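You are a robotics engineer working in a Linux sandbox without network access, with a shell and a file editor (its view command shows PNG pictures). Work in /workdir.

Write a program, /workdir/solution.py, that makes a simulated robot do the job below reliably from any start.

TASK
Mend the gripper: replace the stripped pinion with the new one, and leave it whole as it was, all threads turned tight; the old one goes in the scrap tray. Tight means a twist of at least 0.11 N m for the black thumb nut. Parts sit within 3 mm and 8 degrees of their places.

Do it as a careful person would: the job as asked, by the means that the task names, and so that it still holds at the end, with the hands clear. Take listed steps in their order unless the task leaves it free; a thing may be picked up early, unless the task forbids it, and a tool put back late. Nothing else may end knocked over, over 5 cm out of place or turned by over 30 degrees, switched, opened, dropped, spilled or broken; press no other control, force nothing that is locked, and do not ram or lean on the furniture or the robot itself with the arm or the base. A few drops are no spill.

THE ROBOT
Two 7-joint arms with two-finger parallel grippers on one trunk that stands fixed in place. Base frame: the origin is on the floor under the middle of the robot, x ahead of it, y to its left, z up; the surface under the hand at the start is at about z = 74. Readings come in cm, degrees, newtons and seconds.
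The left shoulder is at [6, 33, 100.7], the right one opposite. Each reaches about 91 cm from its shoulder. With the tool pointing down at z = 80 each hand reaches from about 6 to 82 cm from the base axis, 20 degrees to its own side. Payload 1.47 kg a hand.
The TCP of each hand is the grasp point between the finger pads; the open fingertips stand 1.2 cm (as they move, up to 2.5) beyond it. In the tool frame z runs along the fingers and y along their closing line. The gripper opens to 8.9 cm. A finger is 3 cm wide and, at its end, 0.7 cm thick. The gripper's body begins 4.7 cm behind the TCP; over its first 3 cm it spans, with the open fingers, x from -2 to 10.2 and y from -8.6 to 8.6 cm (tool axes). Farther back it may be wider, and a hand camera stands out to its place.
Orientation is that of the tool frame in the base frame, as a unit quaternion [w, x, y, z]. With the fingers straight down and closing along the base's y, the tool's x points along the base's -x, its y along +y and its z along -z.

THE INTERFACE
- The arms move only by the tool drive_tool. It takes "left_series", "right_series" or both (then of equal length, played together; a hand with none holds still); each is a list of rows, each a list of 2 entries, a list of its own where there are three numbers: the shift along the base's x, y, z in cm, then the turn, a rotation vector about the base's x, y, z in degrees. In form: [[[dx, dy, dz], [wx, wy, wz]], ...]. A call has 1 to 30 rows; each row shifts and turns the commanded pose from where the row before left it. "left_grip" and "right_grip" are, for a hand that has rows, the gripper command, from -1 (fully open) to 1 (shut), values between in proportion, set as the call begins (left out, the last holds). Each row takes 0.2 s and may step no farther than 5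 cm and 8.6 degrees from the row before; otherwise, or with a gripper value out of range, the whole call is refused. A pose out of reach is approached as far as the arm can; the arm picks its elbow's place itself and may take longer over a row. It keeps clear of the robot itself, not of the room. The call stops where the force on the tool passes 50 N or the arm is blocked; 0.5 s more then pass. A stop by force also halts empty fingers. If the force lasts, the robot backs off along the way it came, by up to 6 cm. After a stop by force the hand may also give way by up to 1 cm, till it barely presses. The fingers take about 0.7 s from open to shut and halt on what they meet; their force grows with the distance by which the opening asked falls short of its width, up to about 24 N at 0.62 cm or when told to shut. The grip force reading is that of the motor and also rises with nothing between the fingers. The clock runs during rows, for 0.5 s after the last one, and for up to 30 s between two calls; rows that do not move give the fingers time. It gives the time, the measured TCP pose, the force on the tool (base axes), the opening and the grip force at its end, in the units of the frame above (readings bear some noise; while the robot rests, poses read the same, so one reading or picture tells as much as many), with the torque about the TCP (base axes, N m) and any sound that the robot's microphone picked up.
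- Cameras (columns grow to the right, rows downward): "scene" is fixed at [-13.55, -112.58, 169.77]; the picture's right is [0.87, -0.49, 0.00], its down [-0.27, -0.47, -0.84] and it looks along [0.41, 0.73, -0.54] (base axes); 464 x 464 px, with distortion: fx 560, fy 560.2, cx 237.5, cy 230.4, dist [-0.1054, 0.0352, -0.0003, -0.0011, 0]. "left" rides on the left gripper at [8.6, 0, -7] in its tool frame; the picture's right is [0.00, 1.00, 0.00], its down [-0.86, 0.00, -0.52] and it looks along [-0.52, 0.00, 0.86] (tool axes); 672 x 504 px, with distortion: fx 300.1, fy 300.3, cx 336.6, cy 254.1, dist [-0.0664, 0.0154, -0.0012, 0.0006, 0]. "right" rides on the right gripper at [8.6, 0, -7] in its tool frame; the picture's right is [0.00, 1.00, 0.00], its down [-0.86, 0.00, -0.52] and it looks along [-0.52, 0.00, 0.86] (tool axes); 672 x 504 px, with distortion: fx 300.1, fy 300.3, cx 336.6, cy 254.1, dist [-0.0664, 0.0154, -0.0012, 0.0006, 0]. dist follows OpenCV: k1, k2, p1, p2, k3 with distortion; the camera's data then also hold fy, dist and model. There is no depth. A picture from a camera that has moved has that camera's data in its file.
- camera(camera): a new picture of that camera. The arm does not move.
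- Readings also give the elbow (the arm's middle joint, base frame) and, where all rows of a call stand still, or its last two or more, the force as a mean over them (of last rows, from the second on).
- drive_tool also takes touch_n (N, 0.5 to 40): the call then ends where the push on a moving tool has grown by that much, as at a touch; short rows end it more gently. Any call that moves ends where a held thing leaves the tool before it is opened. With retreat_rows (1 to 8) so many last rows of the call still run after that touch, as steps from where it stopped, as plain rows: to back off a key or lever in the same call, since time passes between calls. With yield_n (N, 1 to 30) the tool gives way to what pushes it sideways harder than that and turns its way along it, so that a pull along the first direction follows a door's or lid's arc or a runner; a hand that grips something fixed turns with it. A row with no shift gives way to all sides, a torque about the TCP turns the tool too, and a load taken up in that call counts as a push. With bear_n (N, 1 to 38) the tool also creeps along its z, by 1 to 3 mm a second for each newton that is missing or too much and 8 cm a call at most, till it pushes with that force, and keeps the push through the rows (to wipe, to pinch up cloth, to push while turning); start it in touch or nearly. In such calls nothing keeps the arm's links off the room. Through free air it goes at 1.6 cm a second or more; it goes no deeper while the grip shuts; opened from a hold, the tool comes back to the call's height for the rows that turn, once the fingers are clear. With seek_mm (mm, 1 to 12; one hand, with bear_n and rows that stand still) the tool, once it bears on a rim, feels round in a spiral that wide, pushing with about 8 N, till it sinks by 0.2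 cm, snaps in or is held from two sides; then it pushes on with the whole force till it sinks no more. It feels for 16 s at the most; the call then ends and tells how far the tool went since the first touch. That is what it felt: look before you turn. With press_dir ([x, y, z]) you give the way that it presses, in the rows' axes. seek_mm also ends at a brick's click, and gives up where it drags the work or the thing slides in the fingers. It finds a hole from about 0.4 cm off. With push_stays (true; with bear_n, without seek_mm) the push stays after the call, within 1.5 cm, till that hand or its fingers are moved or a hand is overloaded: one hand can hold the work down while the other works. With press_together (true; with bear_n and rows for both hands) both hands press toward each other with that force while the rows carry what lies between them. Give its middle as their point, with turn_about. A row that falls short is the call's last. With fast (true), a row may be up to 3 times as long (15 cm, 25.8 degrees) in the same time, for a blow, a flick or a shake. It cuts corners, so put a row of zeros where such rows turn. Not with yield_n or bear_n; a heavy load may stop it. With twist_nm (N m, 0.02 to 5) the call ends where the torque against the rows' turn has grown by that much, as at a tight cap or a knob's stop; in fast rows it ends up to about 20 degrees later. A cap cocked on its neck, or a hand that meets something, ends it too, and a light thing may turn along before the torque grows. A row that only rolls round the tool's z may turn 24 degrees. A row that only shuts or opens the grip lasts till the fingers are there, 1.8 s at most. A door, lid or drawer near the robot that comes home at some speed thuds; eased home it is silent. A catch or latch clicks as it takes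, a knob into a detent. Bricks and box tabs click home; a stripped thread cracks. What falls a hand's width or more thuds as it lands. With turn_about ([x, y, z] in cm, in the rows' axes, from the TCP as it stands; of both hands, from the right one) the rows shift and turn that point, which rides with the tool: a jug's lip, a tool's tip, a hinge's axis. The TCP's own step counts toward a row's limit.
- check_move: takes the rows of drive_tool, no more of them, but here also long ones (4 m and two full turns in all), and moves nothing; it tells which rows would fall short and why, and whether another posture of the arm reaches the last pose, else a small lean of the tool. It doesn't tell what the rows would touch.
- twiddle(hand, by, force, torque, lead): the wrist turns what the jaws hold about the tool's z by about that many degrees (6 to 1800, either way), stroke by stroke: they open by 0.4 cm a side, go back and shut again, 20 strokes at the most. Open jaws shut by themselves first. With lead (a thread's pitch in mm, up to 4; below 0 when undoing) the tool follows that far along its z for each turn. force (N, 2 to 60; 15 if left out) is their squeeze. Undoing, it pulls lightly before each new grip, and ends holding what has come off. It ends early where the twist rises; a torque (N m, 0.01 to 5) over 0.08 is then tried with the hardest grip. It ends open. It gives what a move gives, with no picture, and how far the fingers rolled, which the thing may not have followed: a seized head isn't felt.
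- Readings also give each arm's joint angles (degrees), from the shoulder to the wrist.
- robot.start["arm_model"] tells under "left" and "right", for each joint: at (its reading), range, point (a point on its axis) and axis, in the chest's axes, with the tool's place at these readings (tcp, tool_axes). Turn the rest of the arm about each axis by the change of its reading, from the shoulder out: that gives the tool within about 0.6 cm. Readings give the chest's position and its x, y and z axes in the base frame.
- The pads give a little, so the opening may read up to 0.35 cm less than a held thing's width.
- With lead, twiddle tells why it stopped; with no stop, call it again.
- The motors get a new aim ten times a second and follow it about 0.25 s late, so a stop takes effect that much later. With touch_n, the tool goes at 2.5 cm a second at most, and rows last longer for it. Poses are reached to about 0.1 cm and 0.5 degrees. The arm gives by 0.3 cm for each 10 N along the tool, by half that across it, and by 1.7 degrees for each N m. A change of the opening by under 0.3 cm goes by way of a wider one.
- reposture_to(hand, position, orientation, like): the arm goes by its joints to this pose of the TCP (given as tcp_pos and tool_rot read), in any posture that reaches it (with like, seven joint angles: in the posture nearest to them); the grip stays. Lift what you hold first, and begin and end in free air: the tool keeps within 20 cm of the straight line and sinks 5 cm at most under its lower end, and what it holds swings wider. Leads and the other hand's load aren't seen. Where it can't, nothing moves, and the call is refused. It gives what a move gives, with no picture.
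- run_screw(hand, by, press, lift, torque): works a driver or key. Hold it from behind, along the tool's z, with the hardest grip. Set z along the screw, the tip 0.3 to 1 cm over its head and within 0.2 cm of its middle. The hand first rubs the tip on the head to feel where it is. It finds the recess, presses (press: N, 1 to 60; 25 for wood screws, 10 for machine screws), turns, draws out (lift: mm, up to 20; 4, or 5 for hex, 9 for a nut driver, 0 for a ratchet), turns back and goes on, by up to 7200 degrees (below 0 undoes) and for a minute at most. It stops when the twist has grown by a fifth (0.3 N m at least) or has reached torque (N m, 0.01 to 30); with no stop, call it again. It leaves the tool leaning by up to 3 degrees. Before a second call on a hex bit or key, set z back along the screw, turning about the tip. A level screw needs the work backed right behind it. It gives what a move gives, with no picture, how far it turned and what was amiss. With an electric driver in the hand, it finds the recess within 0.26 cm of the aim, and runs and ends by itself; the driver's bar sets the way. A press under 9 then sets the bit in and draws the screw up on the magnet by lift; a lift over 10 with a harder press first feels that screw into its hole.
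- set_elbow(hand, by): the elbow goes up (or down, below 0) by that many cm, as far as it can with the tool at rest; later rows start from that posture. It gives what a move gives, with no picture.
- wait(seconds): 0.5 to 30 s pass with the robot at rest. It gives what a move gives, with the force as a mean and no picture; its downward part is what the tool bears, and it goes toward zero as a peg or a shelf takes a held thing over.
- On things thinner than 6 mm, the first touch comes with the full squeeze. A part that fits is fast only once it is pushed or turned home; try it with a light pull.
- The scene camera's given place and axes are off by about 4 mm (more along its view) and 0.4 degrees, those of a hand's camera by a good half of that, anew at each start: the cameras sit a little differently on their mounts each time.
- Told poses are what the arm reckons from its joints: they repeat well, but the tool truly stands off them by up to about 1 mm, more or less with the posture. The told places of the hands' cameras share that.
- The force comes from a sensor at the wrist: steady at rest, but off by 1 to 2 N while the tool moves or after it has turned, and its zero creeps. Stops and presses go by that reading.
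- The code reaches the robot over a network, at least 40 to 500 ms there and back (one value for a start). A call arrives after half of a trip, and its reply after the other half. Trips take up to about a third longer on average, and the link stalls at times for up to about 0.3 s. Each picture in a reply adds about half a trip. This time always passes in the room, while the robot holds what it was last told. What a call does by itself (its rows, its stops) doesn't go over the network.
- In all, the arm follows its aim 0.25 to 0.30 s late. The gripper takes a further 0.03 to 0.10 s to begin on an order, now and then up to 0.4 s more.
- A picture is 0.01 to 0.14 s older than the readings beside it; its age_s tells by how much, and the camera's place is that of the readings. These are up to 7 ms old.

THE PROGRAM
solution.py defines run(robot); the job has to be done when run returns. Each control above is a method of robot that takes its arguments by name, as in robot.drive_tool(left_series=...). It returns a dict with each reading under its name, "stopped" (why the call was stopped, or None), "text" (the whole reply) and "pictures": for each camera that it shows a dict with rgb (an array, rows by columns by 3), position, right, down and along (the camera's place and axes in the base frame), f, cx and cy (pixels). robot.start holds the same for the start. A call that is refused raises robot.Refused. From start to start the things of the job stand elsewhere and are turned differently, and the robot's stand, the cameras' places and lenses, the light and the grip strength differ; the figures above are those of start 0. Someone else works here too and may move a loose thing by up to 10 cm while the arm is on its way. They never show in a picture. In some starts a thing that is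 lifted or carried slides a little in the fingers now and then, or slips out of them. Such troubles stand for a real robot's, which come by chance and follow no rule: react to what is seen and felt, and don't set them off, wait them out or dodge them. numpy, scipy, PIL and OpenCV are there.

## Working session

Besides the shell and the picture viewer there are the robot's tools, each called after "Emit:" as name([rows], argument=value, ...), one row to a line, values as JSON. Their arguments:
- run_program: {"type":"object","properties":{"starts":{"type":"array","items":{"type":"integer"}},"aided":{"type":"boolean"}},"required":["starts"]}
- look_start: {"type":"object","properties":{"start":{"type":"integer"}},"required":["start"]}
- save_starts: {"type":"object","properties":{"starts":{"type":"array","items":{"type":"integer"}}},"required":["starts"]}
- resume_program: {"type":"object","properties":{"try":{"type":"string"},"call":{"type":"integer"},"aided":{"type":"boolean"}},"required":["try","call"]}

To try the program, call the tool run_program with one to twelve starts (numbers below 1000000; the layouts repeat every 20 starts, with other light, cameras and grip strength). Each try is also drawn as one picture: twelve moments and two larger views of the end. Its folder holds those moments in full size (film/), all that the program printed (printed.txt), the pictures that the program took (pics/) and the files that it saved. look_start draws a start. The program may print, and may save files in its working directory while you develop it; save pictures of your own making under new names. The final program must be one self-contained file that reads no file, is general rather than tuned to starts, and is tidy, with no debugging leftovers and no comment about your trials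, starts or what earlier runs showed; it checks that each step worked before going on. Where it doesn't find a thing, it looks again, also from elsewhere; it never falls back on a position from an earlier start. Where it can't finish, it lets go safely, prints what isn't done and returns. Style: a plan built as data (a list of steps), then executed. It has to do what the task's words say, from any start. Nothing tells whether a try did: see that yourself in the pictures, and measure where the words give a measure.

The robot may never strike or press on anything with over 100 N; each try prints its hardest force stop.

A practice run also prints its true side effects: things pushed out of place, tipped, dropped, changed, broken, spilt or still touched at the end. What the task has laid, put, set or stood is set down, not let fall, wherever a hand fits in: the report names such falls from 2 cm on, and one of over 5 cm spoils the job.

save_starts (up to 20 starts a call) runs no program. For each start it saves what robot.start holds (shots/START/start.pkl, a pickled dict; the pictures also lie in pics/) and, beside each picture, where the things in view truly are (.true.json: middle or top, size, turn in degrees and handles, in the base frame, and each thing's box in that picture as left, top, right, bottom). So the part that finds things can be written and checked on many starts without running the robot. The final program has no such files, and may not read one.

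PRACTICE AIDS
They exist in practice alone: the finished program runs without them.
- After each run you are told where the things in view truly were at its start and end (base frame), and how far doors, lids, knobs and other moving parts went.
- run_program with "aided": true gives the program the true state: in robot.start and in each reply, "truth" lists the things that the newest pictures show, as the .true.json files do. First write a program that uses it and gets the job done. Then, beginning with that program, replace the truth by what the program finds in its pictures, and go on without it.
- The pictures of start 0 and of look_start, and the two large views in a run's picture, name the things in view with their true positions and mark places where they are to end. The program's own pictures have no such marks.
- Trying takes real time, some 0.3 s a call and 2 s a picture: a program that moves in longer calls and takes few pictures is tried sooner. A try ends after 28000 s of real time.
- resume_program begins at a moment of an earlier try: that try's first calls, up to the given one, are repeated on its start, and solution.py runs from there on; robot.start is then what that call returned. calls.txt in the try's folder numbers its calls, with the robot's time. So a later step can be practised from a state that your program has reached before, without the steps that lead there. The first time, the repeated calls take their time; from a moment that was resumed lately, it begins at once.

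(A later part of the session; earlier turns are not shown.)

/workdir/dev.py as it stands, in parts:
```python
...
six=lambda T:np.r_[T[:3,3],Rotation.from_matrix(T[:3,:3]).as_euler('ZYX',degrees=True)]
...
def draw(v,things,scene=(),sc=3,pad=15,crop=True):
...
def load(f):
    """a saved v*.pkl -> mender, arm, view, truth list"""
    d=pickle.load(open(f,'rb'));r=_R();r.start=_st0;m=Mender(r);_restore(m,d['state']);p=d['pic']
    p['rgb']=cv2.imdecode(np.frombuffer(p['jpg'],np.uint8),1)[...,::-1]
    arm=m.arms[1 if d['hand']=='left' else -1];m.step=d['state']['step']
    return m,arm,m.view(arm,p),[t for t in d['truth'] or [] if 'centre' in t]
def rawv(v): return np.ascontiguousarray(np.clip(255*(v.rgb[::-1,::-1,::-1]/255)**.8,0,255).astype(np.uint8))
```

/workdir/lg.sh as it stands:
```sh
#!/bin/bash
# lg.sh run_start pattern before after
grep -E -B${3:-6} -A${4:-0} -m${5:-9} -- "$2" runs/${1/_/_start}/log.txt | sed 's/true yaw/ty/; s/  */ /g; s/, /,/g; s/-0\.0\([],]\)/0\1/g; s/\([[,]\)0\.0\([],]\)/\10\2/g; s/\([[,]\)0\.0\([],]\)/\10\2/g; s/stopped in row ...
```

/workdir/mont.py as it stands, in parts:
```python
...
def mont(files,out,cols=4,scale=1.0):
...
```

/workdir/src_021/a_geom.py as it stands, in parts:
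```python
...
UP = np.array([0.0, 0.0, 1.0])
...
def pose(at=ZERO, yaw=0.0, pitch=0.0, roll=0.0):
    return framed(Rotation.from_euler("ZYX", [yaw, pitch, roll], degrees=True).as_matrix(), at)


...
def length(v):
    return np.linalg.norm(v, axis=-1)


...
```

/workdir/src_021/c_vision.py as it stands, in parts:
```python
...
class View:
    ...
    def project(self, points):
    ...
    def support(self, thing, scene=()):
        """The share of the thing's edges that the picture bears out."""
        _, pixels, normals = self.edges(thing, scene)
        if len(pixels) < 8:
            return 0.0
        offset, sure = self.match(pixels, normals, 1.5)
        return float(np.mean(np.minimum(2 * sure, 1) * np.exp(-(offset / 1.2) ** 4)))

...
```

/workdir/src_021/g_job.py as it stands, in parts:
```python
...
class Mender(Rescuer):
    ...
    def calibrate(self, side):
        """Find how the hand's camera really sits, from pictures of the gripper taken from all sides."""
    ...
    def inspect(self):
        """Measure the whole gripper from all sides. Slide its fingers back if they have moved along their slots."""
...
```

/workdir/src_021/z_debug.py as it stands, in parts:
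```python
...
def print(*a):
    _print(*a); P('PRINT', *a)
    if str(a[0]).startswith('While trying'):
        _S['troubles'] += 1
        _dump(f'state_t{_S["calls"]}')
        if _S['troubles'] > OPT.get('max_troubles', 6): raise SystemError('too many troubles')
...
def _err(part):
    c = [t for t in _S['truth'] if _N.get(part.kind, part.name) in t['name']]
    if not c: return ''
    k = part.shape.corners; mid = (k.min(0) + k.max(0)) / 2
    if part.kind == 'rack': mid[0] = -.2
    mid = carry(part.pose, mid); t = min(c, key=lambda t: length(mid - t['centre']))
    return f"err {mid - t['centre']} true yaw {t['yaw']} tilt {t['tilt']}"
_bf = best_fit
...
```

```bash
cd /workdir; cat src/c_vision.py; cat dev.py; cat t11.py
```

```text
# ---------------------------------------------------------------- finding shapes in pictures

COLOURS = {  # lowest and highest hue, saturation and value, with the mat as the neutral grey of value 1
    "mat": ((-120, 0.0, 0.5), (240, 0.14, 1.4)),
    "grey": ((-120, 0.0, 0.68), (240, 0.14, 1.4)),
    "teal": ((145, 0.22, 0.15), (200, 1, 9)),
    "orange": ((13, 0.45, 0.3), (33, 1, 9)),
    "red": ((-15, 0.35, 0.3), (12, 1, 9)),
    "brass": ((34, 0.48, 0.2), (75, 1, 9)),
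    "beige": ((25, 0.12, 0.4), (65, 0.45, 9)),
    "black": ((-120, 0.0, 0.0), (240, 0.4, 0.52)),
}
CELL = 0.3
CELLS = np.stack(np.meshgrid(np.arange(15, 85, CELL), np.arange(-55, 60, CELL), 0.0), axis=-1)[:, :, 0]


class Thing:
    """A shape and its pose, which is relative to the parent if it has one."""

    def __init__(self, name, shape, local=None, parent=None):
        self.name, self.shape, self.local, self.parent = name, shape, local, parent

    @property
    def pose(self):
        return self.local if self.parent is None else self.parent.pose @ self.local

    @property
    def at(self):
        return self.pose[:3, 3].copy()

    @property
    def points(self):
        return carry(self.pose, self.shape.points)

    def put(self, T, parent=None):
        self.parent = parent
        self.local = T.copy() if parent is None else inverse(parent.pose) @ T


def stand_in(thing, scene):
    """A copy of the thing to try poses with, and the rest of the scene, in which its riders follow the copy."""
    trial = copy.copy(thing)
    return trial, [Thing(other.name, other.shape, other.local, trial) if other.parent is thing else other
                   for other in scene if other is not thing]


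class View:
    """A picture. `mount.local` corrects the camera's told pose; `blockers` stand in the way."""

    def __init__(self, picture, mount=None):
        self.mount = mount or Thing("mount", None, np.eye(4))
        self.blockers, self.masks = [], {}
        axes = np.array([picture["right"], picture["down"], picture["along"]], float).T
        self.told = framed(Rotation.from_matrix(axes).as_matrix(), picture["position"])
        self.focal = np.array([picture["f"], picture.get("fy", picture["f"])], float)
        self.centre = np.array([picture["cx"], picture["cy"]], float)
        self.dist = np.array(picture.get("dist", np.zeros(5)), float)
        self.rgb = cv2.GaussianBlur(np.asarray(picture["rgb"], np.float32), (0, 0), 0.6)
        self.slopes = [cv2.Sobel(self.rgb, -1, dx, 1 - dx, scale=1 / 8) for dx in (1, 0)]
        brightness = cv2.blur(self.rgb.mean(axis=2), (5, 5))
        grain = np.median(length(self.slopes[0][::4, ::4]))
        self.faint = (1.2 * grain + 0.3 + 0.015 * brightness).astype(np.float32)

    @property
    def pose(self):
        return self.told @ self.mount.local

    def blurred(self, sigma):
        """The same view with edges that are felt from farther off."""
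        other = copy.copy(self)
        other.slopes = [cv2.GaussianBlur(slope, (0, 0), sigma) * np.hypot(1, 0.7 * sigma) for slope in self.slopes]
        return other

    def coloured(self, colour, mat_points):
        """1 where the picture has this colour; "outline" stands for any clear edge."""
        if colour in self.masks:
            return self.masks[colour]
        if colour == "outline":
            sharp = np.hypot(length(self.slopes[0]), length(self.slopes[1])) > 1.3 * self.faint
            mask = cv2.dilate(sharp.astype(np.float32), np.ones((5, 5)))
        else:
            pixels = self.project(mat_points[self.sees(mat_points)])
            neutral = self.sample(self.rgb, pixels[None]) if len(pixels) > 30 else self.rgb[::4, ::4]
            hsv = cv2.cvtColor(self.rgb / (np.median(neutral, axis=(0, 1)) + 1), cv2.COLOR_RGB2HSV)
            hsv[..., 0] = wrap(hsv[..., 0] - 60) + 60
            low, high = COLOURS[colour]
            mask = np.all((hsv >= low) & (hsv <= high), axis=2).astype(np.float32)
            margin = {"mat": 7, "grey": 5}.get(colour)
            mask = cv2.erode(mask, np.ones((margin, margin))) if margin else cv2.dilate(mask, np.ones((3, 3)))
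        return self.masks.setdefault(colour, mask)

    def project(self, points):
        q = carry(inverse(self.pose), points)
        x, y = (np.clip(q[..., i] / np.maximum(q[..., 2], 0.1), -3, 3) for i in (0, 1))
        k1, k2, p1, p2, k3 = self.dist
        r2 = x * x + y * y
        gain = 1 + r2 * (k1 + r2 * (k2 + r2 * k3))
        bent = np.stack([x * gain + 2 * p1 * x * y + p2 * (r2 + 2 * x * x),
                         y * gain + p1 * (r2 + 2 * y * y) + 2 * p2 * x * y], axis=-1)
        return bent * self.focal + self.centre

    def inside(self, pixels):
        return np.all((pixels > 4) & (pixels < np.array(self.rgb.shape[1::-1]) - 5), axis=-1)

    @staticmethod
    def sample(image, pixels):
        return cv2.remap(np.asarray(image, np.float32), pixels.astype(np.float32), None, cv2.INTER_LINEAR,
                         borderMode=cv2.BORDER_REPLICATE)

    def contrast(self, pixels, normals):
        """The strength of edges with these normals, in units of the faintest one that counts."""
        gx, gy = (self.sample(slope, pixels) for slope in self.slopes)
        nx, ny = normals[..., :1], normals[..., 1:]
        across, along = length(gx * nx + gy * ny), length(gy * nx - gx * ny)
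        return np.maximum(across - along, 0) / self.sample(self.faint, pixels)

    def sees(self, points, things=()):
        seen = self.inside(self.project(points))
        for thing in [*things, *self.blockers]:
            back = inverse(thing.pose)
            seen[seen] = ~thing.shape.hides(carry(back, self.pose[:3, 3]), carry(back, points[seen]))
        return seen

    def edges(self, thing, scene=()):
        """The thing's edge points that show, with their pixels and their normals in the picture."""
        T, s = thing.pose, thing.shape.samples
        sight = carry(inverse(T), self.pose[:3, 3]) - s[:, :3]
        front1, front2 = (np.sum(sight * s[:, i:i + 3], axis=1) > 0 for i in (6, 9))
        s = s[(front1 != front2) | (front1 & (s[:, 12] > 0))]
        s = s[self.sees(carry(T, s[:, :3]), {thing, *scene})]
        points = carry(T, s[:, :3])
        pixels = self.project(points)
        tangents = self.project(carry(T, s[:, :3] + 0.01 * s[:, 3:6])) - pixels
        return points, pixels, tangents[:, ::-1] * [1, -1] / (length(tangents)[:, None] + 1e-9)

    def match(self, pixels, normals, reach):
        """How far along each normal the likeliest edge lies (pixels), and how sure it is."""
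        steps = np.arange(-reach - 0.5, reach + 0.75, 0.5)
        lines = pixels[:, None] + steps[:, None] * normals[:, None]
        sideways = (normals[:, ::-1] * [1, -1])[:, None]
        g = np.mean([self.contrast(lines + k * sideways, normals[:, None]) for k in (-1, 0, 1)], axis=0)
        g = cv2.GaussianBlur(g, (5, 1), 0.8, borderType=cv2.BORDER_REPLICATE)
        before, here, after = g[:, :-2], g[:, 1:-1], g[:, 2:]
        merit = np.where((here > before) & (here >= after) & (here > 0.6), np.sqrt(here), 0)
        best = np.argmax(merit * np.exp(-(steps[1:-1] / reach) ** 2), axis=1)
        b, h, a, m = (v[np.arange(len(best)), best] for v in (before, here, after, merit))
        offset = steps[1:-1][best] + np.clip(0.25 * (a - b) / (2 * h - a - b + 1e-6), -0.25, 0.25)
        return offset, (m > 0) * h ** 2 / (h ** 2 + 2)

    def support(self, thing, scene=()):
        """The share of the thing's edges that the picture bears out."""
        _, pixels, normals = self.edges(thing, scene)
        if len(pixels) < 8:
            return 0.0
        offset, sure = self.match(pixels, normals, 1.5)
        return float(np.mean(np.minimum(2 * sure, 1) * np.exp(-(offset / 1.2) ** 4)))

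    def sweep(self, thing, poses, shifts, scene=()):
        """Each of the poses with the shift that suits it best, the likeliest first."""
        (trial, scene), scored = stand_in(thing, scene), []
        for T in poses:
            trial.put(T)
            points, _, normals = self.edges(trial, scene)
            if len(points) < 8:
                continue
            thin = slice(None, None, 1 + len(points) // 160)
            pixels = self.project(points[thin] + shifts[:, None])
            g = self.contrast(pixels, normals[thin]) * self.inside(pixels)
            scores = np.sum(g / (g + 2), axis=1) / (g.shape[1] + 5)
            scored.append((scores.max(), pose(shifts[scores.argmax()]) @ T))
        return [T for _, T in sorted(scored, key=lambda entry: -entry[0])]


def grid(reach, step, axes=((1, 0, 0), (0, 1, 0))):
    ticks = np.arange(-round(reach / step), round(reach / step) + 1) * step
    return np.stack(np.meshgrid(*[ticks] * len(axes)), axis=-1).reshape(-1, len(axes)) @ np.array(axes, float)


def refine(views, free, shown, scene=(), reaches=(3, 2, 1.5, 1.5)):
    """Adjust poses till the edges of the things `shown` lie on those in the pictures.

    `free` maps each thing (or camera mount) that may move to its leeway: three shifts and
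    three turns in its own frame."""
    column = {thing: 6 * i for i, thing in enumerate(free)}
    stiffness = 1 / np.maximum(np.concatenate(list(free.values())), 1e-4) ** 2
    moved = np.zeros(len(stiffness))
    for reach in reaches:
        rows, offsets, weights = [], [], []
        for view, thing in [(v, t) for v in views for t in shown]:
            points, pixels, normals = view.edges(thing, [*shown, *scene])
            if not len(points):
                continue
            pull = np.stack([np.sum((view.project(points + e) - pixels) * normals, axis=1) * 100
                             for e in 0.01 * np.eye(3)], axis=1)
            J = np.zeros((len(points), len(moved)))
            for mover, frame, sign in ((thing, thing, 1), (thing.parent, thing.parent, 1), (view.mount, view, -1)):
                if mover in column:
                    own = sign * pull @ frame.pose[:3, :3]
                    twist = np.radians(np.cross(carry(inverse(frame.pose), points), own))
                    J[:, column[mover]:column[mover] + 6] = np.c_[own, twist]
            offset, sure = view.match(pixels, normals, reach)
            rows.append(J)
            offsets.append(offset)
            weights.append(sure)
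        if not rows:
            return
        J, offset, sure = np.vstack(rows), np.concatenate(offsets), np.concatenate(weights)
        step = np.zeros(len(moved))
        for scale in reach * np.array([1, 0.6, 0.4, 0.3, 0.3]):
            w = sure / (1 + ((offset - J @ step) / scale) ** 2)
            step = np.linalg.solve((J.T * w) @ J + np.diag(stiffness), (J.T * w) @ offset - stiffness * moved)
        moved += step
        for thing, i in column.items():
            thing.local = thing.local @ nudge(step[i:i + 6])


def best_fit(views, thing, guesses, leeway, scene):
    """The pose, refined from one of the guesses, that the views bear out best, and how well."""
    (trial, scene), best = stand_in(thing, scene), (thing.pose, 0.0)
    for guess in guesses:
        trial.put(guess)
        refine(views, {trial: leeway}, [trial], scene, reaches=(4, 3, 2, 1.5, 1.5))
        support = np.mean([view.support(trial, scene) for view in views])
        if support > best[1]:
            best = (trial.pose, support)
    return best


def chart(views, weights, points, mat_points, scene=()):
    """For a table of points: the weights of the colours that the views show there, added up, and how many see it."""
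    votes, seen = np.zeros((2, *points.shape[:2]))
    for view in views:
        visible = view.sees(points.reshape(-1, 3), scene).reshape(seen.shape)
        marks = sum(weight * view.coloured(colour, mat_points) for colour, weight in weights.items())
        votes += visible * view.sample(marks, view.project(points))
        seen += visible
    return votes, seen


class Hull:
    """The space above the mat, round a point, in which the views show a part's colour and not the background."""

    STEP, SIZE = 0.25, np.array([96, 96, 52])

    def __init__(self, views, part, at, mat_points, scene):
        self.shape = part.shape
        self.origin = at - self.STEP * np.r_[self.SIZE[:2] / 2, 2]
        cube = self.origin + self.STEP * np.indices(self.SIZE).reshape(3, self.SIZE[0], -1).transpose(1, 2, 0)
        weights = {part.colour: 1, "grey": -3, "teal": -2, "red": -1}
        votes = chart(views, weights, cube, mat_points, scene)[0].reshape(self.SIZE)
        votes[..., 0] = -3
        self.merit = gaussian_filter(np.maximum(votes, -3), 0.4)

    def peaks(self):
        """The likeliest places of the part's middle."""
        mass = gaussian_filter(np.maximum(self.merit, 0) ** 2, 0.5 / self.STEP)
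        cells = np.argwhere((mass == maximum_filter(mass, int(2 * self.shape.radius / self.STEP))) & (mass > 2))
        return self.origin + self.STEP * cells[np.argsort(-mass[tuple(cells.T)])[:3]]

    def scores(self, turns, places):
        points = (self.shape.skin - self.shape.middle) @ turns.transpose(0, 2, 1) + places[:, None]
        cells = np.clip(np.rint((points - self.origin) / self.STEP).astype(int), 0, self.SIZE - 1)
        return self.merit[tuple(cells.T)].mean(axis=0)

    def poses(self, middle):
        """The poses near `middle`, turned any way, in which the part fills that space best."""
        rng = np.random.default_rng(0)
        turns = Rotation.from_quat(rng.normal(size=(1500, 4))).as_matrix()
        places = middle + rng.normal(0, 0.2 * self.shape.radius, (len(turns), 3))
        scores = self.scores(turns, places)
        for jitter, count in zip(np.geomspace(0.3, 0.03, 130), np.geomspace(len(turns), 6, 130)):
            best = np.argsort(-scores)[:round(count)]
            turns, places, scores = turns[best], places[best], scores[best]
            tried = (Rotation.from_rotvec(rng.normal(0, jitter, places.shape)).as_matrix() @ turns,
                     places + rng.normal(0, 0.5 * jitter * self.shape.radius, places.shape))
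            new = self.scores(*tried)
            better = new > scores
            turns[better], places[better], scores[better] = tried[0][better], tried[1][better], new[better]
        return [framed(turn, at - turn @ self.shape.middle) for turn, at in zip(turns, places)]


def patches(marked, bridge):
    """The patches of marked cells, joined over gaps up to `bridge`: middle, yaw, width, length, area."""
    size = 2 * int(bridge / CELL / 2) + 1
    joined = cv2.dilate(marked.astype(np.uint8), cv2.getStructuringElement(cv2.MORPH_ELLIPSE, (size, size)))
    count, labels = cv2.connectedComponents(joined)
    found = []
    for label in range(1, count):
        cells = CELLS[(labels == label) & marked][:, :2]
        middle, (a, b), angle = cv2.minAreaRect(cells.astype(np.float32))
        yaw = wrap(angle + 90 * (a > b), 180)
        found.append((np.array([*middle, 0.0]), yaw, min(a, b) + CELL, max(a, b) + CELL, len(cells) * CELL ** 2))
    return found


def outline_places(marked, shape):
    """The places round which the marked cells look most like the shape's edges seen from above, the best first."""
    reach = int(shape.radius / CELL) + 5
    likeness = np.zeros(marked.shape)
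    for yaw in range(0, 180, 5):
        x, y, _ = np.rint(carry(pose(yaw=yaw), shape.points) / CELL + reach).astype(int).T
        drawn = np.zeros((2 * reach + 1, 2 * reach + 1))
        drawn[y, x] = 1
        stencil = gaussian_filter(drawn, 1) - gaussian_filter(drawn, 3.5)
        likeness = np.maximum(likeness, cv2.filter2D(marked.astype(float), -1, stencil))
    peaks = likeness == maximum_filter(likeness, reach)
    return CELLS[peaks][np.argsort(-likeness[peaks])]


def tooth_phase(view, pinion, scene):
    """The angle of a tooth from the pinion's x axis."""
    a = np.radians(np.arange(0, 360, 1.5))
    spokes = np.c_[np.cos(a), np.sin(a), 0 * a]
    rings = carry(pinion.pose, np.array([1.35, 1.45, 1.55, 2.1])[:, None, None] * spokes + 0.35 * UP)
    rgb = view.sample(view.rgb, view.project(rings))
    warmth = (rgb[..., 0] - rgb[..., 2]) / (rgb.sum(axis=2) + 30)
    glare = np.maximum(rgb.sum(axis=2) / np.median(rgb[-1].sum(axis=1)) - 1.1, 0)
    seen = view.sees(rings[2], [other for other in scene if other is not pinion])
    signal = (warmth + 0.2 * glare)[:3].mean(axis=0)
    period = round(len(a) / TEETH)
    signal -= np.convolve(np.tile(signal, 3), np.ones(period) / period, "same")[len(a):-len(a)]
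    return np.degrees(np.angle(np.sum(seen * signal * np.exp(1j * TEETH * a)))) / TEETH


import pickle,glob,json,sys,time,os
for f in sorted(glob.glob('src/[a-y]_*.py')): exec(compile(open(f).read(),f,'exec'))
from mont import mont
np.set_printoptions(precision=2,suppress=True,linewidth=200)
six=lambda T:np.r_[T[:3,3],Rotation.from_matrix(T[:3,:3]).as_euler('ZYX',degrees=True)]
def pic(f): return list(pickle.load(open(f+'.pkl','rb'))['pictures'].values())[0]
def draw(v,things,scene=(),sc=3,pad=15,crop=True):
    im=cv2.resize(np.clip(255*(v.rgb[...,::-1]/255)**.7,0,255).astype(np.uint8),None,fx=sc,fy=sc,interpolation=cv2.INTER_CUBIC);al=[]
    for t in things:
        _,px,n=v.edges(t,[*things,*scene])
        if not len(px):continue
        off,s=v.match(px,n,1.5);al.append(px)
        for p,o,w in zip(px,off,s): cv2.circle(im,tuple(np.round((p+.5)*sc-.5).astype(int)),1,(0,255,0) if w>.2 and abs(o)<.7 else (0,0,255),-1)
    if not al or not crop: return np.ascontiguousarray(im[::-1,::-1])
    al=np.vstack(al);a=(np.maximum(al.min(0)-pad,0)*sc).astype(int);b=((al.max(0)+pad)*sc).astype(int)
    return np.ascontiguousarray(im[a[1]:b[1],a[0]:b[0]][::-1,::-1])
class _R: pass
_dbg=open('src/z_debug.py').read()
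exec(_dbg[_dbg.index('def _restore'):_dbg.index('def _dump')])
_st0=pickle.load(open('shots/8/start.pkl','rb'))
def load(f):
    """a saved v*.pkl -> mender, arm, view, truth list"""
    d=pickle.load(open(f,'rb'));r=_R();r.start=_st0;m=Mender(r);_restore(m,d['state']);p=d['pic']
    p['rgb']=cv2.imdecode(np.frombuffer(p['jpg'],np.uint8),1)[...,::-1]
    arm=m.arms[1 if d['hand']=='left' else -1];m.step=d['state']['step']
    return m,arm,m.view(arm,p),[t for t in d['truth'] or [] if 'centre' in t]
def rawv(v): return np.ascontiguousarray(np.clip(255*(v.rgb[::-1,::-1,::-1]/255)**.8,0,255).astype(np.uint8))
from dev import *
for run in sorted(glob.glob('runs/01[35]_start*')):
  for k in (0,5):
    fs=sorted(glob.glob(f'{run}/v*.pkl'))[k:k+5]
    m,arm,_,tr=load(fs[0]);views=[];t=time.time()
    for f in fs:
        v=load(f)[2];v.mount=arm.mount;views.append(v)
    m.alone=lambda s:arm;m.look_round=lambda *a:views[:4];arm.move=lambda *a:0;m.look=lambda a:views[4];m.touch_mat=lambda a:0;m.identify=lambda *a:0
    try: m.calibrate(arm.side)
    except Trouble as e: print(e)
    print(run[5:],arm.name[0],six(arm.mount.local),round(min(v.support(m.body,m.scene) for v in views),2),(m.body.at-[t['centre'] for t in tr if 'body' in t['name']][0])[:2],round(time.time()-t))
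```

```bash
cd /workdir; cat mont.py; cat > /tmp/a.py <<'E'
from dev import *
run='runs/021_start21'
fs=sorted(glob.glob(f'{run}/v*.pkl'))[:5]
m,arm,_,tr=load(fs[0]);views=[]
for f in fs:
    v=load(f)[2];v.mount=arm.mount;views.append(v)
m.alone=lambda s:arm;m.look_round=lambda *a:views[:4];arm.move=lambda *a:0;m.look=lambda a:views[4];m.touch_mat=lambda a:0;m.identify=lambda *a:0
try: m.calibrate(arm.side)
except Trouble as e: print(e)
m.body.lost=False
print(six(arm.mount.local),[round(v.support(m.body,m.scene),2) for v in views], [ (v.faint.min().round(1),v.rgb.mean().round()) for v in views])
ims=[draw(v,m.scene,sc=2) for v in views]+[rawv(views[0])]
mont(ims,'o.png',3) if 0 else None
import inspect;print(inspect.getsource(mont))
pickle.dump(ims,open('/tmp/ims.pkl','wb'))
E
python3 - < /tmp/a.py
```

```text
import cv2,numpy as np,sys
def mont(files,out,cols=4,scale=1.0):
    ims=[cv2.imread(f) if isinstance(f,str) else f for f in files]
    ims=[cv2.resize(i,None,fx=scale,fy=scale,interpolation=cv2.INTER_AREA if scale<1 else cv2.INTER_CUBIC) for i in ims]
    h=max(i.shape[0] for i in ims);w=max(i.shape[1] for i in ims)
    rows=(len(ims)+cols-1)//cols
    M=np.zeros((rows*h,cols*w,3),np.uint8)
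    for k,i in enumerate(ims):
        r,c=divmod(k,cols);M[r*h:r*h+i.shape[0],c*w:c*w+i.shape[1]]=i
    cv2.imwrite(out,M)
the pictures of the gripper do not agree
[ 0.11 -0.    0.18  0.09  0.22 -0.58] [0.82, 0.29, 0.98, 0.96, 0.89] [(np.float32(1.4), np.float32(119.0)), (np.float32(1.6), np.float32(122.0)), (np.float32(1.3), np.float32(111.0)), (np.float32(1.6), np.float32(128.0)), (np.float32(1.6), np.float32(126.0))]
def mont(files,out,cols=4,scale=1.0):
    ims=[cv2.imread(f) if isinstance(f,str) else f for f in files]
    ims=[cv2.resize(i,None,fx=scale,fy=scale,interpolation=cv2.INTER_AREA if scale<1 else cv2.INTER_CUBIC) for i in ims]
    h=max(i.shape[0] for i in ims);w=max(i.shape[1] for i in ims)
    rows=(len(ims)+cols-1)//cols
    M=np.zeros((rows*h,cols*w,3),np.uint8)
    for k,i in enumerate(ims):
        r,c=divmod(k,cols);M[r*h:r*h+i.shape[0],c*w:c*w+i.shape[1]]=i
    cv2.imwrite(out,M)
```

```bash
cd /workdir; cat > /tmp/a.py <<'E'
from dev import *
ims=pickle.load(open('/tmp/ims.pkl','rb'))
run='runs/021_start21'
fs=sorted(glob.glob(f'{run}/v*.pkl'))
ims[5]=rawv(load(fs[1])[2])
mont(ims,'o.png',3,.85)
for f in fs[:9]:
    d=pickle.load(open(f,'rb'));print({k:v for k,v in d['pic'].items() if k in('age_s','position')})
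E
python3 - < /tmp/a.py
```

```text
{'position': array([39.7 ,  3.53, 97.43]), 'age_s': 0.12}
{'position': array([48.94, 11.32, 97.48]), 'age_s': 0.126}
{'position': array([56.81,  2.11, 97.43]), 'age_s': 0.107}
{'position': array([47.52, -5.74, 97.49]), 'age_s': 0.104}
{'position': array([ 45.95, -13.6 ,  95.67]), 'age_s': 0.108}
{'position': array([46.47, 11.55, 97.82]), 'age_s': 0.102}
{'position': array([56.34,  4.51, 97.84]), 'age_s': 0.123}
{'position': array([49.26, -5.35, 97.88]), 'age_s': 0.12}
{'position': array([39.5 ,  1.68, 97.84]), 'age_s': 0.107}
```

View /workdir/o.png

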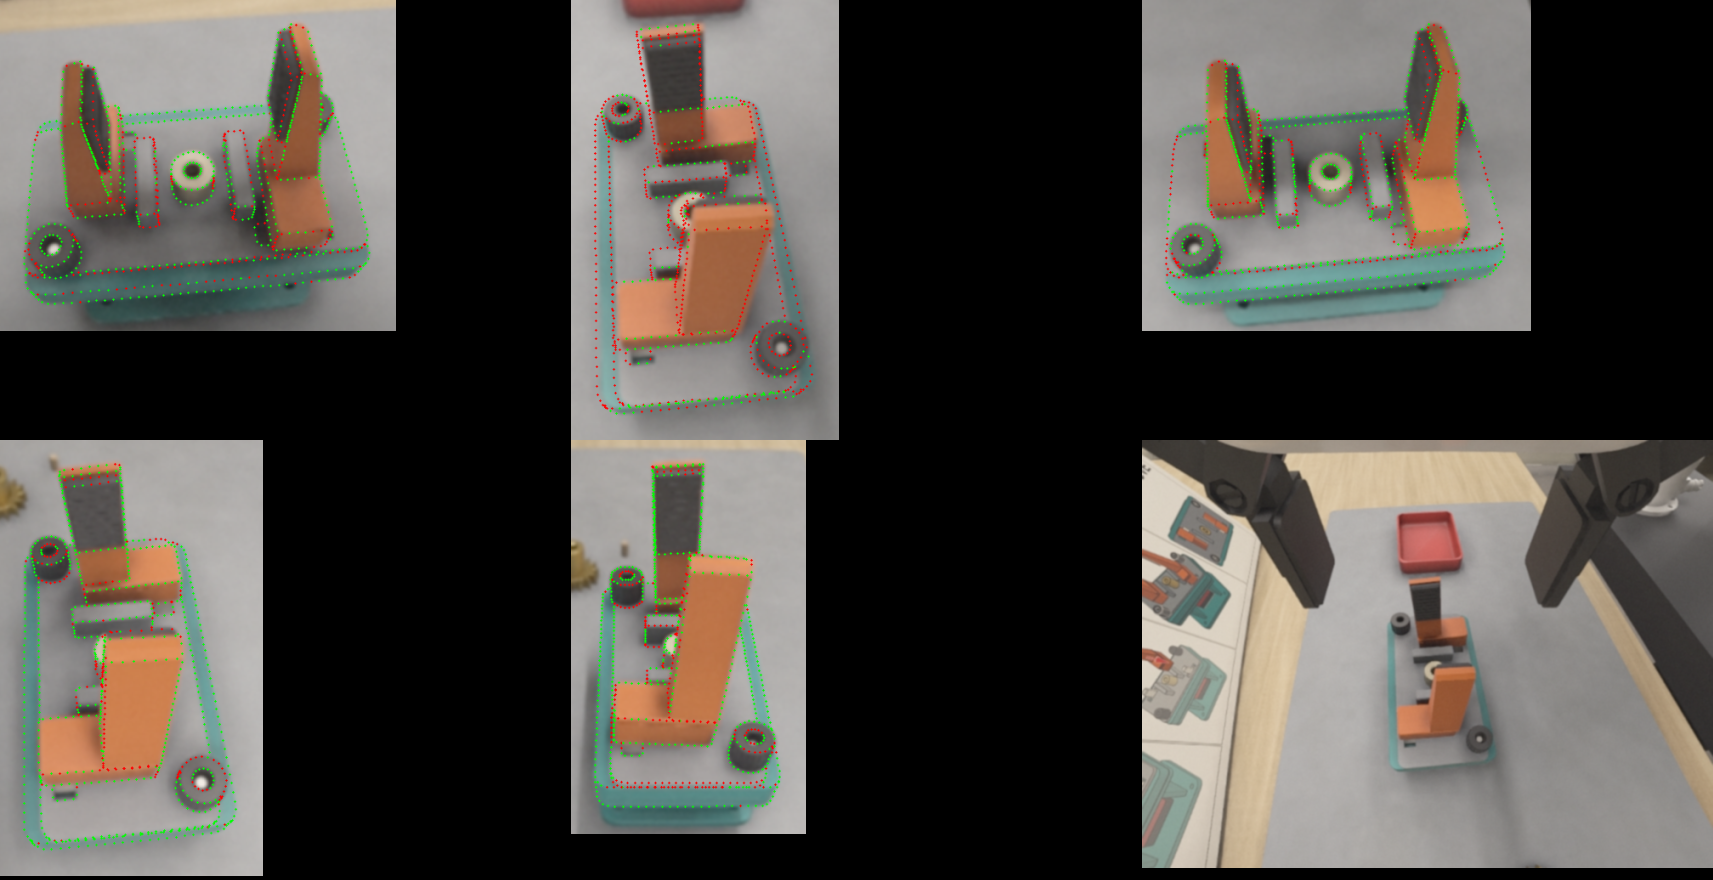

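```bash
cd /workdir; for s in 29 31 33; do echo "== $s"; grep -E "STAGE|STEP|PRINT|identify left fing|best_pinch|parking_place|sight left finger|  T .*finger" runs/021_start$s/log.txt | tail -n +8 | sed 's/  */ /g; s/true yaw/ty/; s/sup \[.*, \([0-9.]*\)\].*/sup \1/' | cut -c1-170; done
```

```text
== 29
 sight left finger True [32.27 28.84 74.8 0.07 -0. 0.11] err [ 0.05 -0.06 0.01] ty 90.0 tilt 0 sup [0.92] 0.1s
=== STEP 5 lay 0 call 62 t 117.4
 sight left finger True [32.29 28.86 74.81 0.11 -0.02 0.12] err [ 0.06 -0.05 0.01] ty 90.0 tilt 0 sup [0.9] 0.1s
STAGED left finger 0 [-11.33 -6.64 0. ] 79.91820550417353
PRINT While trying to lay 0: the left finger was laid on its side
 identify left finger True False [ 32.44 9.67 75.69 -26.99 -0.71 89.55] tilt 90 rel [-10.7 -3.28 0.91] err [ 0.07 -0.01 0.03] ty -57.0 tilt 90 sup 0.72
 best_pinch left finger left [ 30.6 6.13 77.9 63.34 -25. -0.78] 3.2 56 sup [] 0.2s
 parking_place [-12.84 15.75 0. 90.07] sup [] 0.0s
 identify left finger True False [30.31 28.57 74.82 0.59 -0.07 0.09] tilt 0 rel [-12.82 15.62 0.04] err [ 0.09 -0.02 0.03] ty 89.0 tilt 0 sup 0.8
=== STEP 6 lay 1 call 120 t 238.2
 sight left finger True [30.29 28.5 74.81 0.23 -0.01 0.15] err [ 0.06 -0.1 0.01] ty 89.0 tilt 0 sup [0.9] 0.1s
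STAGED left finger 1 [ 2.61 11.14 0. ] 79.96651024873425
PRINT While trying to lay 1: the left finger was laid on its side
 identify left finger True False [ 44.72 21.22 75.92 -6.17 -0.82 -100.39] tilt 100 rel [1.58 8.27 1.14] err [0.06 0.04 0.02] ty -96.0 tilt 101 sup 0.75
 best_pinch left finger left [ 45.12 25.14 77.68 263.83 -0. 0.82] 3.2 56 sup [] 0.2s
 parking_place [-11.04 14.85 0. -90. ] sup [] 0.0s
 identify left finger True False [ 32.25 28.73 75.91 0.51 -0.15 -100.23] tilt 100 rel [-10.89 15.79 1.12] err [ 0.1 -0.01 0.01] ty -90.0 tilt 101 sup 0.75
 best_pinch left finger left [ 32.21 32.68 77.38 270.51 -0. 0.15] 3.2 56 sup [] 0.2s
 parking_place [-11.04 14.85 0. -89.84] sup [] 0.0s
 identify left finger True False [ 32.22 28.58 75.95 0.58 -0.5 -100.34] tilt 100 rel [-10.91 15.64 1.17] err [0.07 0.04 0.05] ty -90.0 tilt 101 sup 0.75
 best_pinch left finger left [ 32.17 32.53 77.41 270.58 0. 0.5 ] 3.2 56 sup [] 0.2s
 parking_place [-11.04 14.85 0. -89.81] sup [] 0.0s
 identify left finger True False [ 32.13 28.68 75.93 0.48 -0.54 -100.24] tilt 100 rel [-11.01 15.73 1.14] err [0.08 0.04 0.03] ty -90.0 tilt 101 sup 0.73
=== STEP 7 press on the left finger call 225 t 474.7
 sight left finger False [ 32.13 28.68 75.93 0.48 -0.54 -100.24] err [0.08 0.04 0.03] ty -90.0 tilt 101 sup [0.3] 0.1s
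PRINT While trying to press on the left finger: the left finger is not where it was
 identify left finger True False [ 32.13 28.68 75.93 0.48 0.04 -100.37] tilt 100 rel [-10.72 15.46 1.15] err [0.08 0.04 0.02] ty -90.0 tilt 101 sup 0.74
 best_pinch left finger left [ 32.1 32.62 77.39 270.48 -0. -0.04] 3.2 56 sup [] 0.2s
 parking_place [-10.76 14.58 0.01 -90.1 ] sup [] 0.0s
 identify left finger True False [ 32.19 28.55 75.98 0.28 -0.07 -100.42] tilt 100 rel [-10.67 15.32 1.19] err [ 0.05 -0. 0.06] ty -90.0 tilt 101 sup 0.76
 best_pinch left finger left [ 32.17 32.49 77.44 270.28 -0. 0.07] 3.2 56 sup [] 0.2s
 parking_place [-10.76 14.58 0.01 -90.28] sup [] 0.0s
 identify left finger True False [ 32.24 28.71 75.94 0.39 -0.21 -100.37] tilt 100 rel [-10.62 15.49 1.16] err [ 0.1 -0.03 0.03] ty -90.0 tilt 101 sup 0.75
 best_pinch left finger left [ 32.21 32.66 77.4 270.39 -0. 0.21] 3.2 56 sup [] 0.2s
 parking_place [-10.76 14.58 0.01 -90.02] sup [] 0.0s
 identify left finger True False [ 32.14 28.65 75.94 0.51 0.22 -100.35] tilt 100 rel [-10.71 15.42 1.16] err [0.09 0. 0.03] ty -90.0 tilt 101 sup 0.74
 T orange gripper finger [42.3, 9.7, 83.7] -89.0 3
 T orange gripper finger [33.0, 32.0, 75.3] -90.0 101
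== 31
 sight left finger True [32.17 21.49 74.82 2.35 -0.02 0.16] err [0.04 0.02 0.03] ty 92.0 tilt 0 sup [0.83] 0.1s
=== STEP 5 lay 0 call 62 t 120.7
 sight left finger True [32.17 21.5 74.83 2.18 0. 0.08] err [0.05 0.03 0.03] ty 92.0 tilt 0 sup [0.82] 0.1s
STAGED left finger 0 [ -7.17 -11.16 0. ] 80.19432453290513
PRINT While trying to lay 0: the left finger was laid on its side
 identify left finger True False [ 38.61 -6.86 75.88 136.68 -0.46 -100.26] tilt 100 rel [-4.4 -9.82 1.07] err [-0.01 -0.12 -0.02] ty 47.0 tilt 101 sup 0.77
 best_pinch left finger left [35.91 -9.73 77.65 46.68 -0. 0.46] 3.2 56 sup [] 0.2s
 parking_place [-10.9 18.54 -0.01 -89.96] sup [] 0.0s
 identify left finger True False [ 32.2 22.57 75.9 0.41 -0.23 -100.13] tilt 100 rel [-10.8 19.61 1.08] err [0.06 0.03 0. ] ty -90.0 tilt 101 sup 0.75
 best_pinch left finger left [ 32.16 26.51 77.67 270.41 -0. 0.23] 3.2 56 sup [] 0.2s
 parking_place [-10.9 18.54 -0.01 -90.06] sup [] 0.0s
 identify left finger True False [ 32.05 22.28 75.91 0.29 0.43 -100.11] tilt 100 rel [-10.95 19.31 1.09] err [0.01 0.03 0. ] ty -90.0 tilt 101 sup 0.73
 best_pinch left finger left [ 32.05 26.22 77.68 270.29 -0. -0.43] 3.2 56 sup [] 0.2s
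 parking_place [-10.9 18.54 -0.01 -90.1 ] sup [] 0.0s
 identify left finger True False [ 32.09 22.48 75.93 0.06 -0.16 -100.12] tilt 100 rel [-10.91 19.52 1.11] err [0.07 0.04 0.04] ty -90.0 tilt 101 sup 0.74
=== STEP 6 lay 1 call 173 t 363.1
 sight left finger False [ 32.09 22.48 75.93 0.06 -0.16 -100.12] err [0.07 0.04 0.04] ty -90.0 tilt 101 sup [0.28] 0.1s
PRINT While trying to lay 1: the left finger is not where it was
 identify left finger True False [ 32.09 22.46 75.94 -0.24 0.05 -100.2 ] tilt 100 rel [-10.92 19.5 1.12] err [0.08 0.01 0.03] ty -90.0 tilt 101 sup 0.73
 best_pinch left finger left [ 32.1 26.4 77.41 269.76 -0. -0.05] 3.2 56 sup [] 0.2s
 parking_place [-10.9 18.54 -0.01 -90.16] sup [] 0.0s
 identify left finger True False [ 32.12 22.44 75.94 0.08 0.03 -100.24] tilt 100 rel [-10.89 19.48 1.12] err [ 0.09 -0.01 0.03] ty -90.0 tilt 101 sup 0.74
 best_pinch left finger left [ 32.11 26.38 77.41 270.08 -0. -0.03] 3.2 56 sup [] 0.2s
 parking_place [-10.9 18.54 -0.01 -89.91] sup [] 0.0s
PRINT While trying to lay 1: the left finger has slipped from the hand
 identify left finger True False [ 32.23 22.52 75.91 1.01 -0.67 -100.12] tilt 100 rel [-10.77 19.56 1.09] err [ 0.06 -0.01 0.02] ty -89.0 tilt 101 sup 0.75
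 best_pinch left finger left [ 32.14 26.47 77.68 271.01 -0. 0.67] 3.2 56 sup [] 0.2s
 parking_place [-10.9 18.54 -0.01 -89.98] sup [] 0.0s
 identify left finger True False [ 32.1 22.58 75.93 0.46 -0.27 -100.11] tilt 100 rel [-10.91 19.62 1.11] err [0.05 0.04 0.03] ty -90.0 tilt 101 sup 0.74
 best_pinch left finger left [ 32.06 26.52 77.4 270.46 -0. 0.27] 3.2 56 sup [] 0.2s
 parking_place [-10.9 18.54 -0.01 -90.05] sup [] 0.0s
 identify left finger True False [ 32.07 22.37 75.93 0.21 -0.12 -100.16] tilt 100 rel [-10.94 19.41 1.12] err [0.04 0.03 0.04] ty -90.0 tilt 101 sup 0.73
 best_pinch left finger left [ 32.05 26.32 77.41 270.21 -0. 0.12] 3.2 56 sup [] 0.2s
 parking_place [-10.9 18.54 -0.01 -90.01] sup [] 0.0s
 identify left finger True False [ 32.21 22.41 75.92 0.42 -0.1 -100.06] tilt 100 rel [-10.8 19.44 1.1 ] err [0.06 0.06 0.03] ty -90.0 tilt 101 sup 0.74
=== STEP 7 press on the left finger call 319 t 696.3
 T orange gripper finger [42.3, -0.3, 83.7] -90.0 3
 T orange gripper finger [33.1, 25.7, 75.3] -90.0 101
== 33
 sight left finger True [ 42.07 16.01 74.8 -89.85 0.01 0.06] err [-0.04 -0.07 0.01] ty 0.0 tilt 0 sup [0.83] 0.1s
=== STEP 5 lay 0 call 62 t 120.9
 sight left finger True [ 42.06 16.02 74.8 -90.08 0.05 0.1 ] err [-0.04 -0.06 0.01] ty 0.0 tilt 0 sup [0.83] 0.1s
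STAGED left finger 0 [5.35 8.28 0. ] 80.20608362927301
PRINT While trying to lay 0: the left finger was laid on its side
 identify left finger True False [ 58.24 14.15 77.9 -78.67 69.76 -175.6 ] tilt 110 rel [5.28 6.24 3.11] err [ 0.03 -0. -0.09] ty -173.0 tilt 110 sup 0.77
 best_pinch left finger left [ 57.9 18.81 77.99 276.48 -24.99 1.68] 3.2 56 sup [] 0.3s
 parking_place [-10.96 8.19 -0.02 89.75] sup [] 0.0s
 identify left finger True False [ 41.11 16.56 74.79 -85.29 -0.08 0.33] tilt 0 rel [-11.85 8.65 0. ] err [-0.03 -0.01 -0.01] ty 4.0 tilt 0 sup 0.82
=== STEP 6 lay 1 call 122 t 245.0
 sight left finger True [ 41.08 16.59 74.8 -85.7 -0. 0.09] err [-0.06 0.02 0.01] ty 4.0 tilt 0 sup [0.83] 0.1s
STAGED left finger 1 [-7.88 7.62 0. ] 80.00291693241914
PRINT While trying to lay 1: the left finger was laid on its side
 identify left finger True False [ 44.44 12.68 75.68 -65.87 -89.42 -37.6 ] tilt 90 rel [-8.52 4.77 0.9 ] err [ 0.04 -0.02 -0.01] ty -14.0 tilt 90 sup 0.82
 best_pinch left finger left [ 44.87 14.39 78.69 256.82 -40. -0.46] 3.2 50 sup [] 0.3s
 parking_place [-11.86 8.19 -0.02 -89.99] sup [] 0.0s
 identify left finger True False [ 41.07 16.14 74.8 -89.39 0.11 0.11] tilt 0 rel [-11.89 8.23 0.02] err [-0.03 -0.05 0.01] ty 0.0 tilt 0 sup 0.82
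=== STEP 7 press on the left finger call 177 t 358.2
 sight left finger True [ 41.04 16.14 74.8 -90.12 -0. 0.07] err [-0.07 -0.04 0.01] ty 0.0 tilt 0 sup [0.86] 0.1s
 sight left finger True [-0.05 0.34 0.05 0.04 -3.2 0.16] err [-0.01 -0.04 0.07] ty 90.0 tilt 3 sup [0.84] 0.1s
=== STEP 8 take the hands away call 206 t 417.0
PRINT The gripper is mended and the stripped pinion is in the scrap tray.
 T orange gripper finger [52.0, 4.9, 83.7] -90.0 3
 T orange gripper finger [53.5, 12.1, 83.7] 90.0 3
```

```bash
cd /workdir; cat > /tmp/a.py <<'E'
from dev import *
ims=[]
for run in ('021_start22','021_start27','021_start35'):
    got={0:[],180:[]}
    for f in sorted(glob.glob(f'runs/{run}/v*.pkl'))[14:60]:
        d=pickle.load(open(f,'rb'))
        if d['hand']!='left':continue
        m,arm,v,tr=load(f);n=m.nuts[1]
        c=[t for t in tr if 'nut' in t['name']]
        if not c or n.lost: continue
        t=min(c,key=lambda t:length(n.at-t['centre']))
        if length(n.at-t['centre'])>1 or length(v.pose[:3,3]-n.at)>18: continue
        p=v.project(n.at+UP*.6).astype(int)
        im=np.clip(255*(v.rgb[p[1]-28:p[1]+28,p[0]-28:p[0]+28,::-1]/255)**.6,0,255).astype(np.uint8)[::-1,::-1]
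        got[180 if t['tilt']>90 else 0].append(cv2.resize(im,None,fx=4,fy=4,interpolation=cv2.INTER_CUBIC))
    ims+=got[0][-4:]+got[180][:4]
mont(ims,'o.png',8)
E
python3 - < /tmp/a.py; ./lg.sh 021_22 "STAGED" 14 0 1
```

```text
#122 camera left
 sight left nut True [ 32.01 17.06 74.79 -33.93 -0.01 -0.01] err [ 0.01 0.06 -0.01] ty -64.0 tilt 0 sup [0.9]
#123 check every row is in reach
#124 252.9 l n1 d[0,0,0,0,0,0] {grip: 0.35} -> [32.07,17.08,83.08] [-93.9,-0.1,-0.2] F [-0.8,-0.2,-0.1] Tz -0.01 g 2.95 0.1 j7 108.4 
#125 257.2 l n18 d[1.32,-0.1,3.64,-14.86,16.85,-90.02] -> [33.28,16.93,86.66] [176.1,-25.1,0.3] F [-0.2,-0.7,-0.2] Tz -0.06 g 2.95 0.1 j7 15.3 
#126 261.9 l n20 d[-1.23,0.1,-8.72,0.1,-0.03,-0.05] {touch_n: 5} -> [32.0,17.0,77.95] [176.1,-25.1,0.3] F [0.1,-0.4,0.6] Tz -0.02 g 2.95 0.1 j7 13.6 
#127 263.1 l n1 d[0,0,0,0,0,0] {grip: 1.0} -> [32.0,17.0,77.95] [176.1,-25.1,0.3] F [0,-0.2,0.4] Tz 0.0 g 1.49 25.2 j7 13.6 
#128 265.2 l n7 d[0,0,5.0,0,0,0] -> [32.04,17.01,82.97] [176.1,-25.1,0.3] F [-0.1,-0.4,0.3] Tz -0.03 g 1.49 24.9 j7 14.9 
#129 check every row is in reach
#130 270.6 l n22 d[16.57,0.15,-0.44,-49.6,-55.33,-75.96] -> [48.57,17.15,82.51] [99.9,54.9,-0.2] F [-0.8,0.7,-2.6] Tz 0.12 g 1.49 25.0 j7 -145.8 
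#131 273.3 l n10 d[0.03,0.02,-4.5,-0.05,0.05,-0.04] {touch_n: 4} -> [48.59,17.2,78.01] [99.9,54.9,-0.2] F [0,0.3,-0.2] Tz -0.01 g 1.49 25.2 j7 -152.1 
#132 275.7 l n9 d[0,0,-0.8,0,0,0] {touch_n: 2} -> [48.55,17.19,77.44] [99.9,54.9,-0.2] F [0.3,-0.4,0.8] Tz -0.02 g 1.49 24.8 j7 -152.9 row 8: TOUCH
#133 276.8 l n1 d[0,0,0,0,0,0] {grip: 0.33} -> [48.55,17.19,77.43] [100.5,55.2,0.5] F [-0.1,0,0.4] Tz 0.01 g 2.95 0.1 j7 -152.7 
#134 279.1 l n8 d[0,0,6.0,0,0,0] -> [48.57,17.21,83.51] [100.4,55.3,0.3] F [0.2,0.1,-0.1] Tz -0.03 g 3.0 0.1 j7 -144.1 
STAGED left nut 0 [ 6.14 11.55 0. ] 79.9512787523674
```

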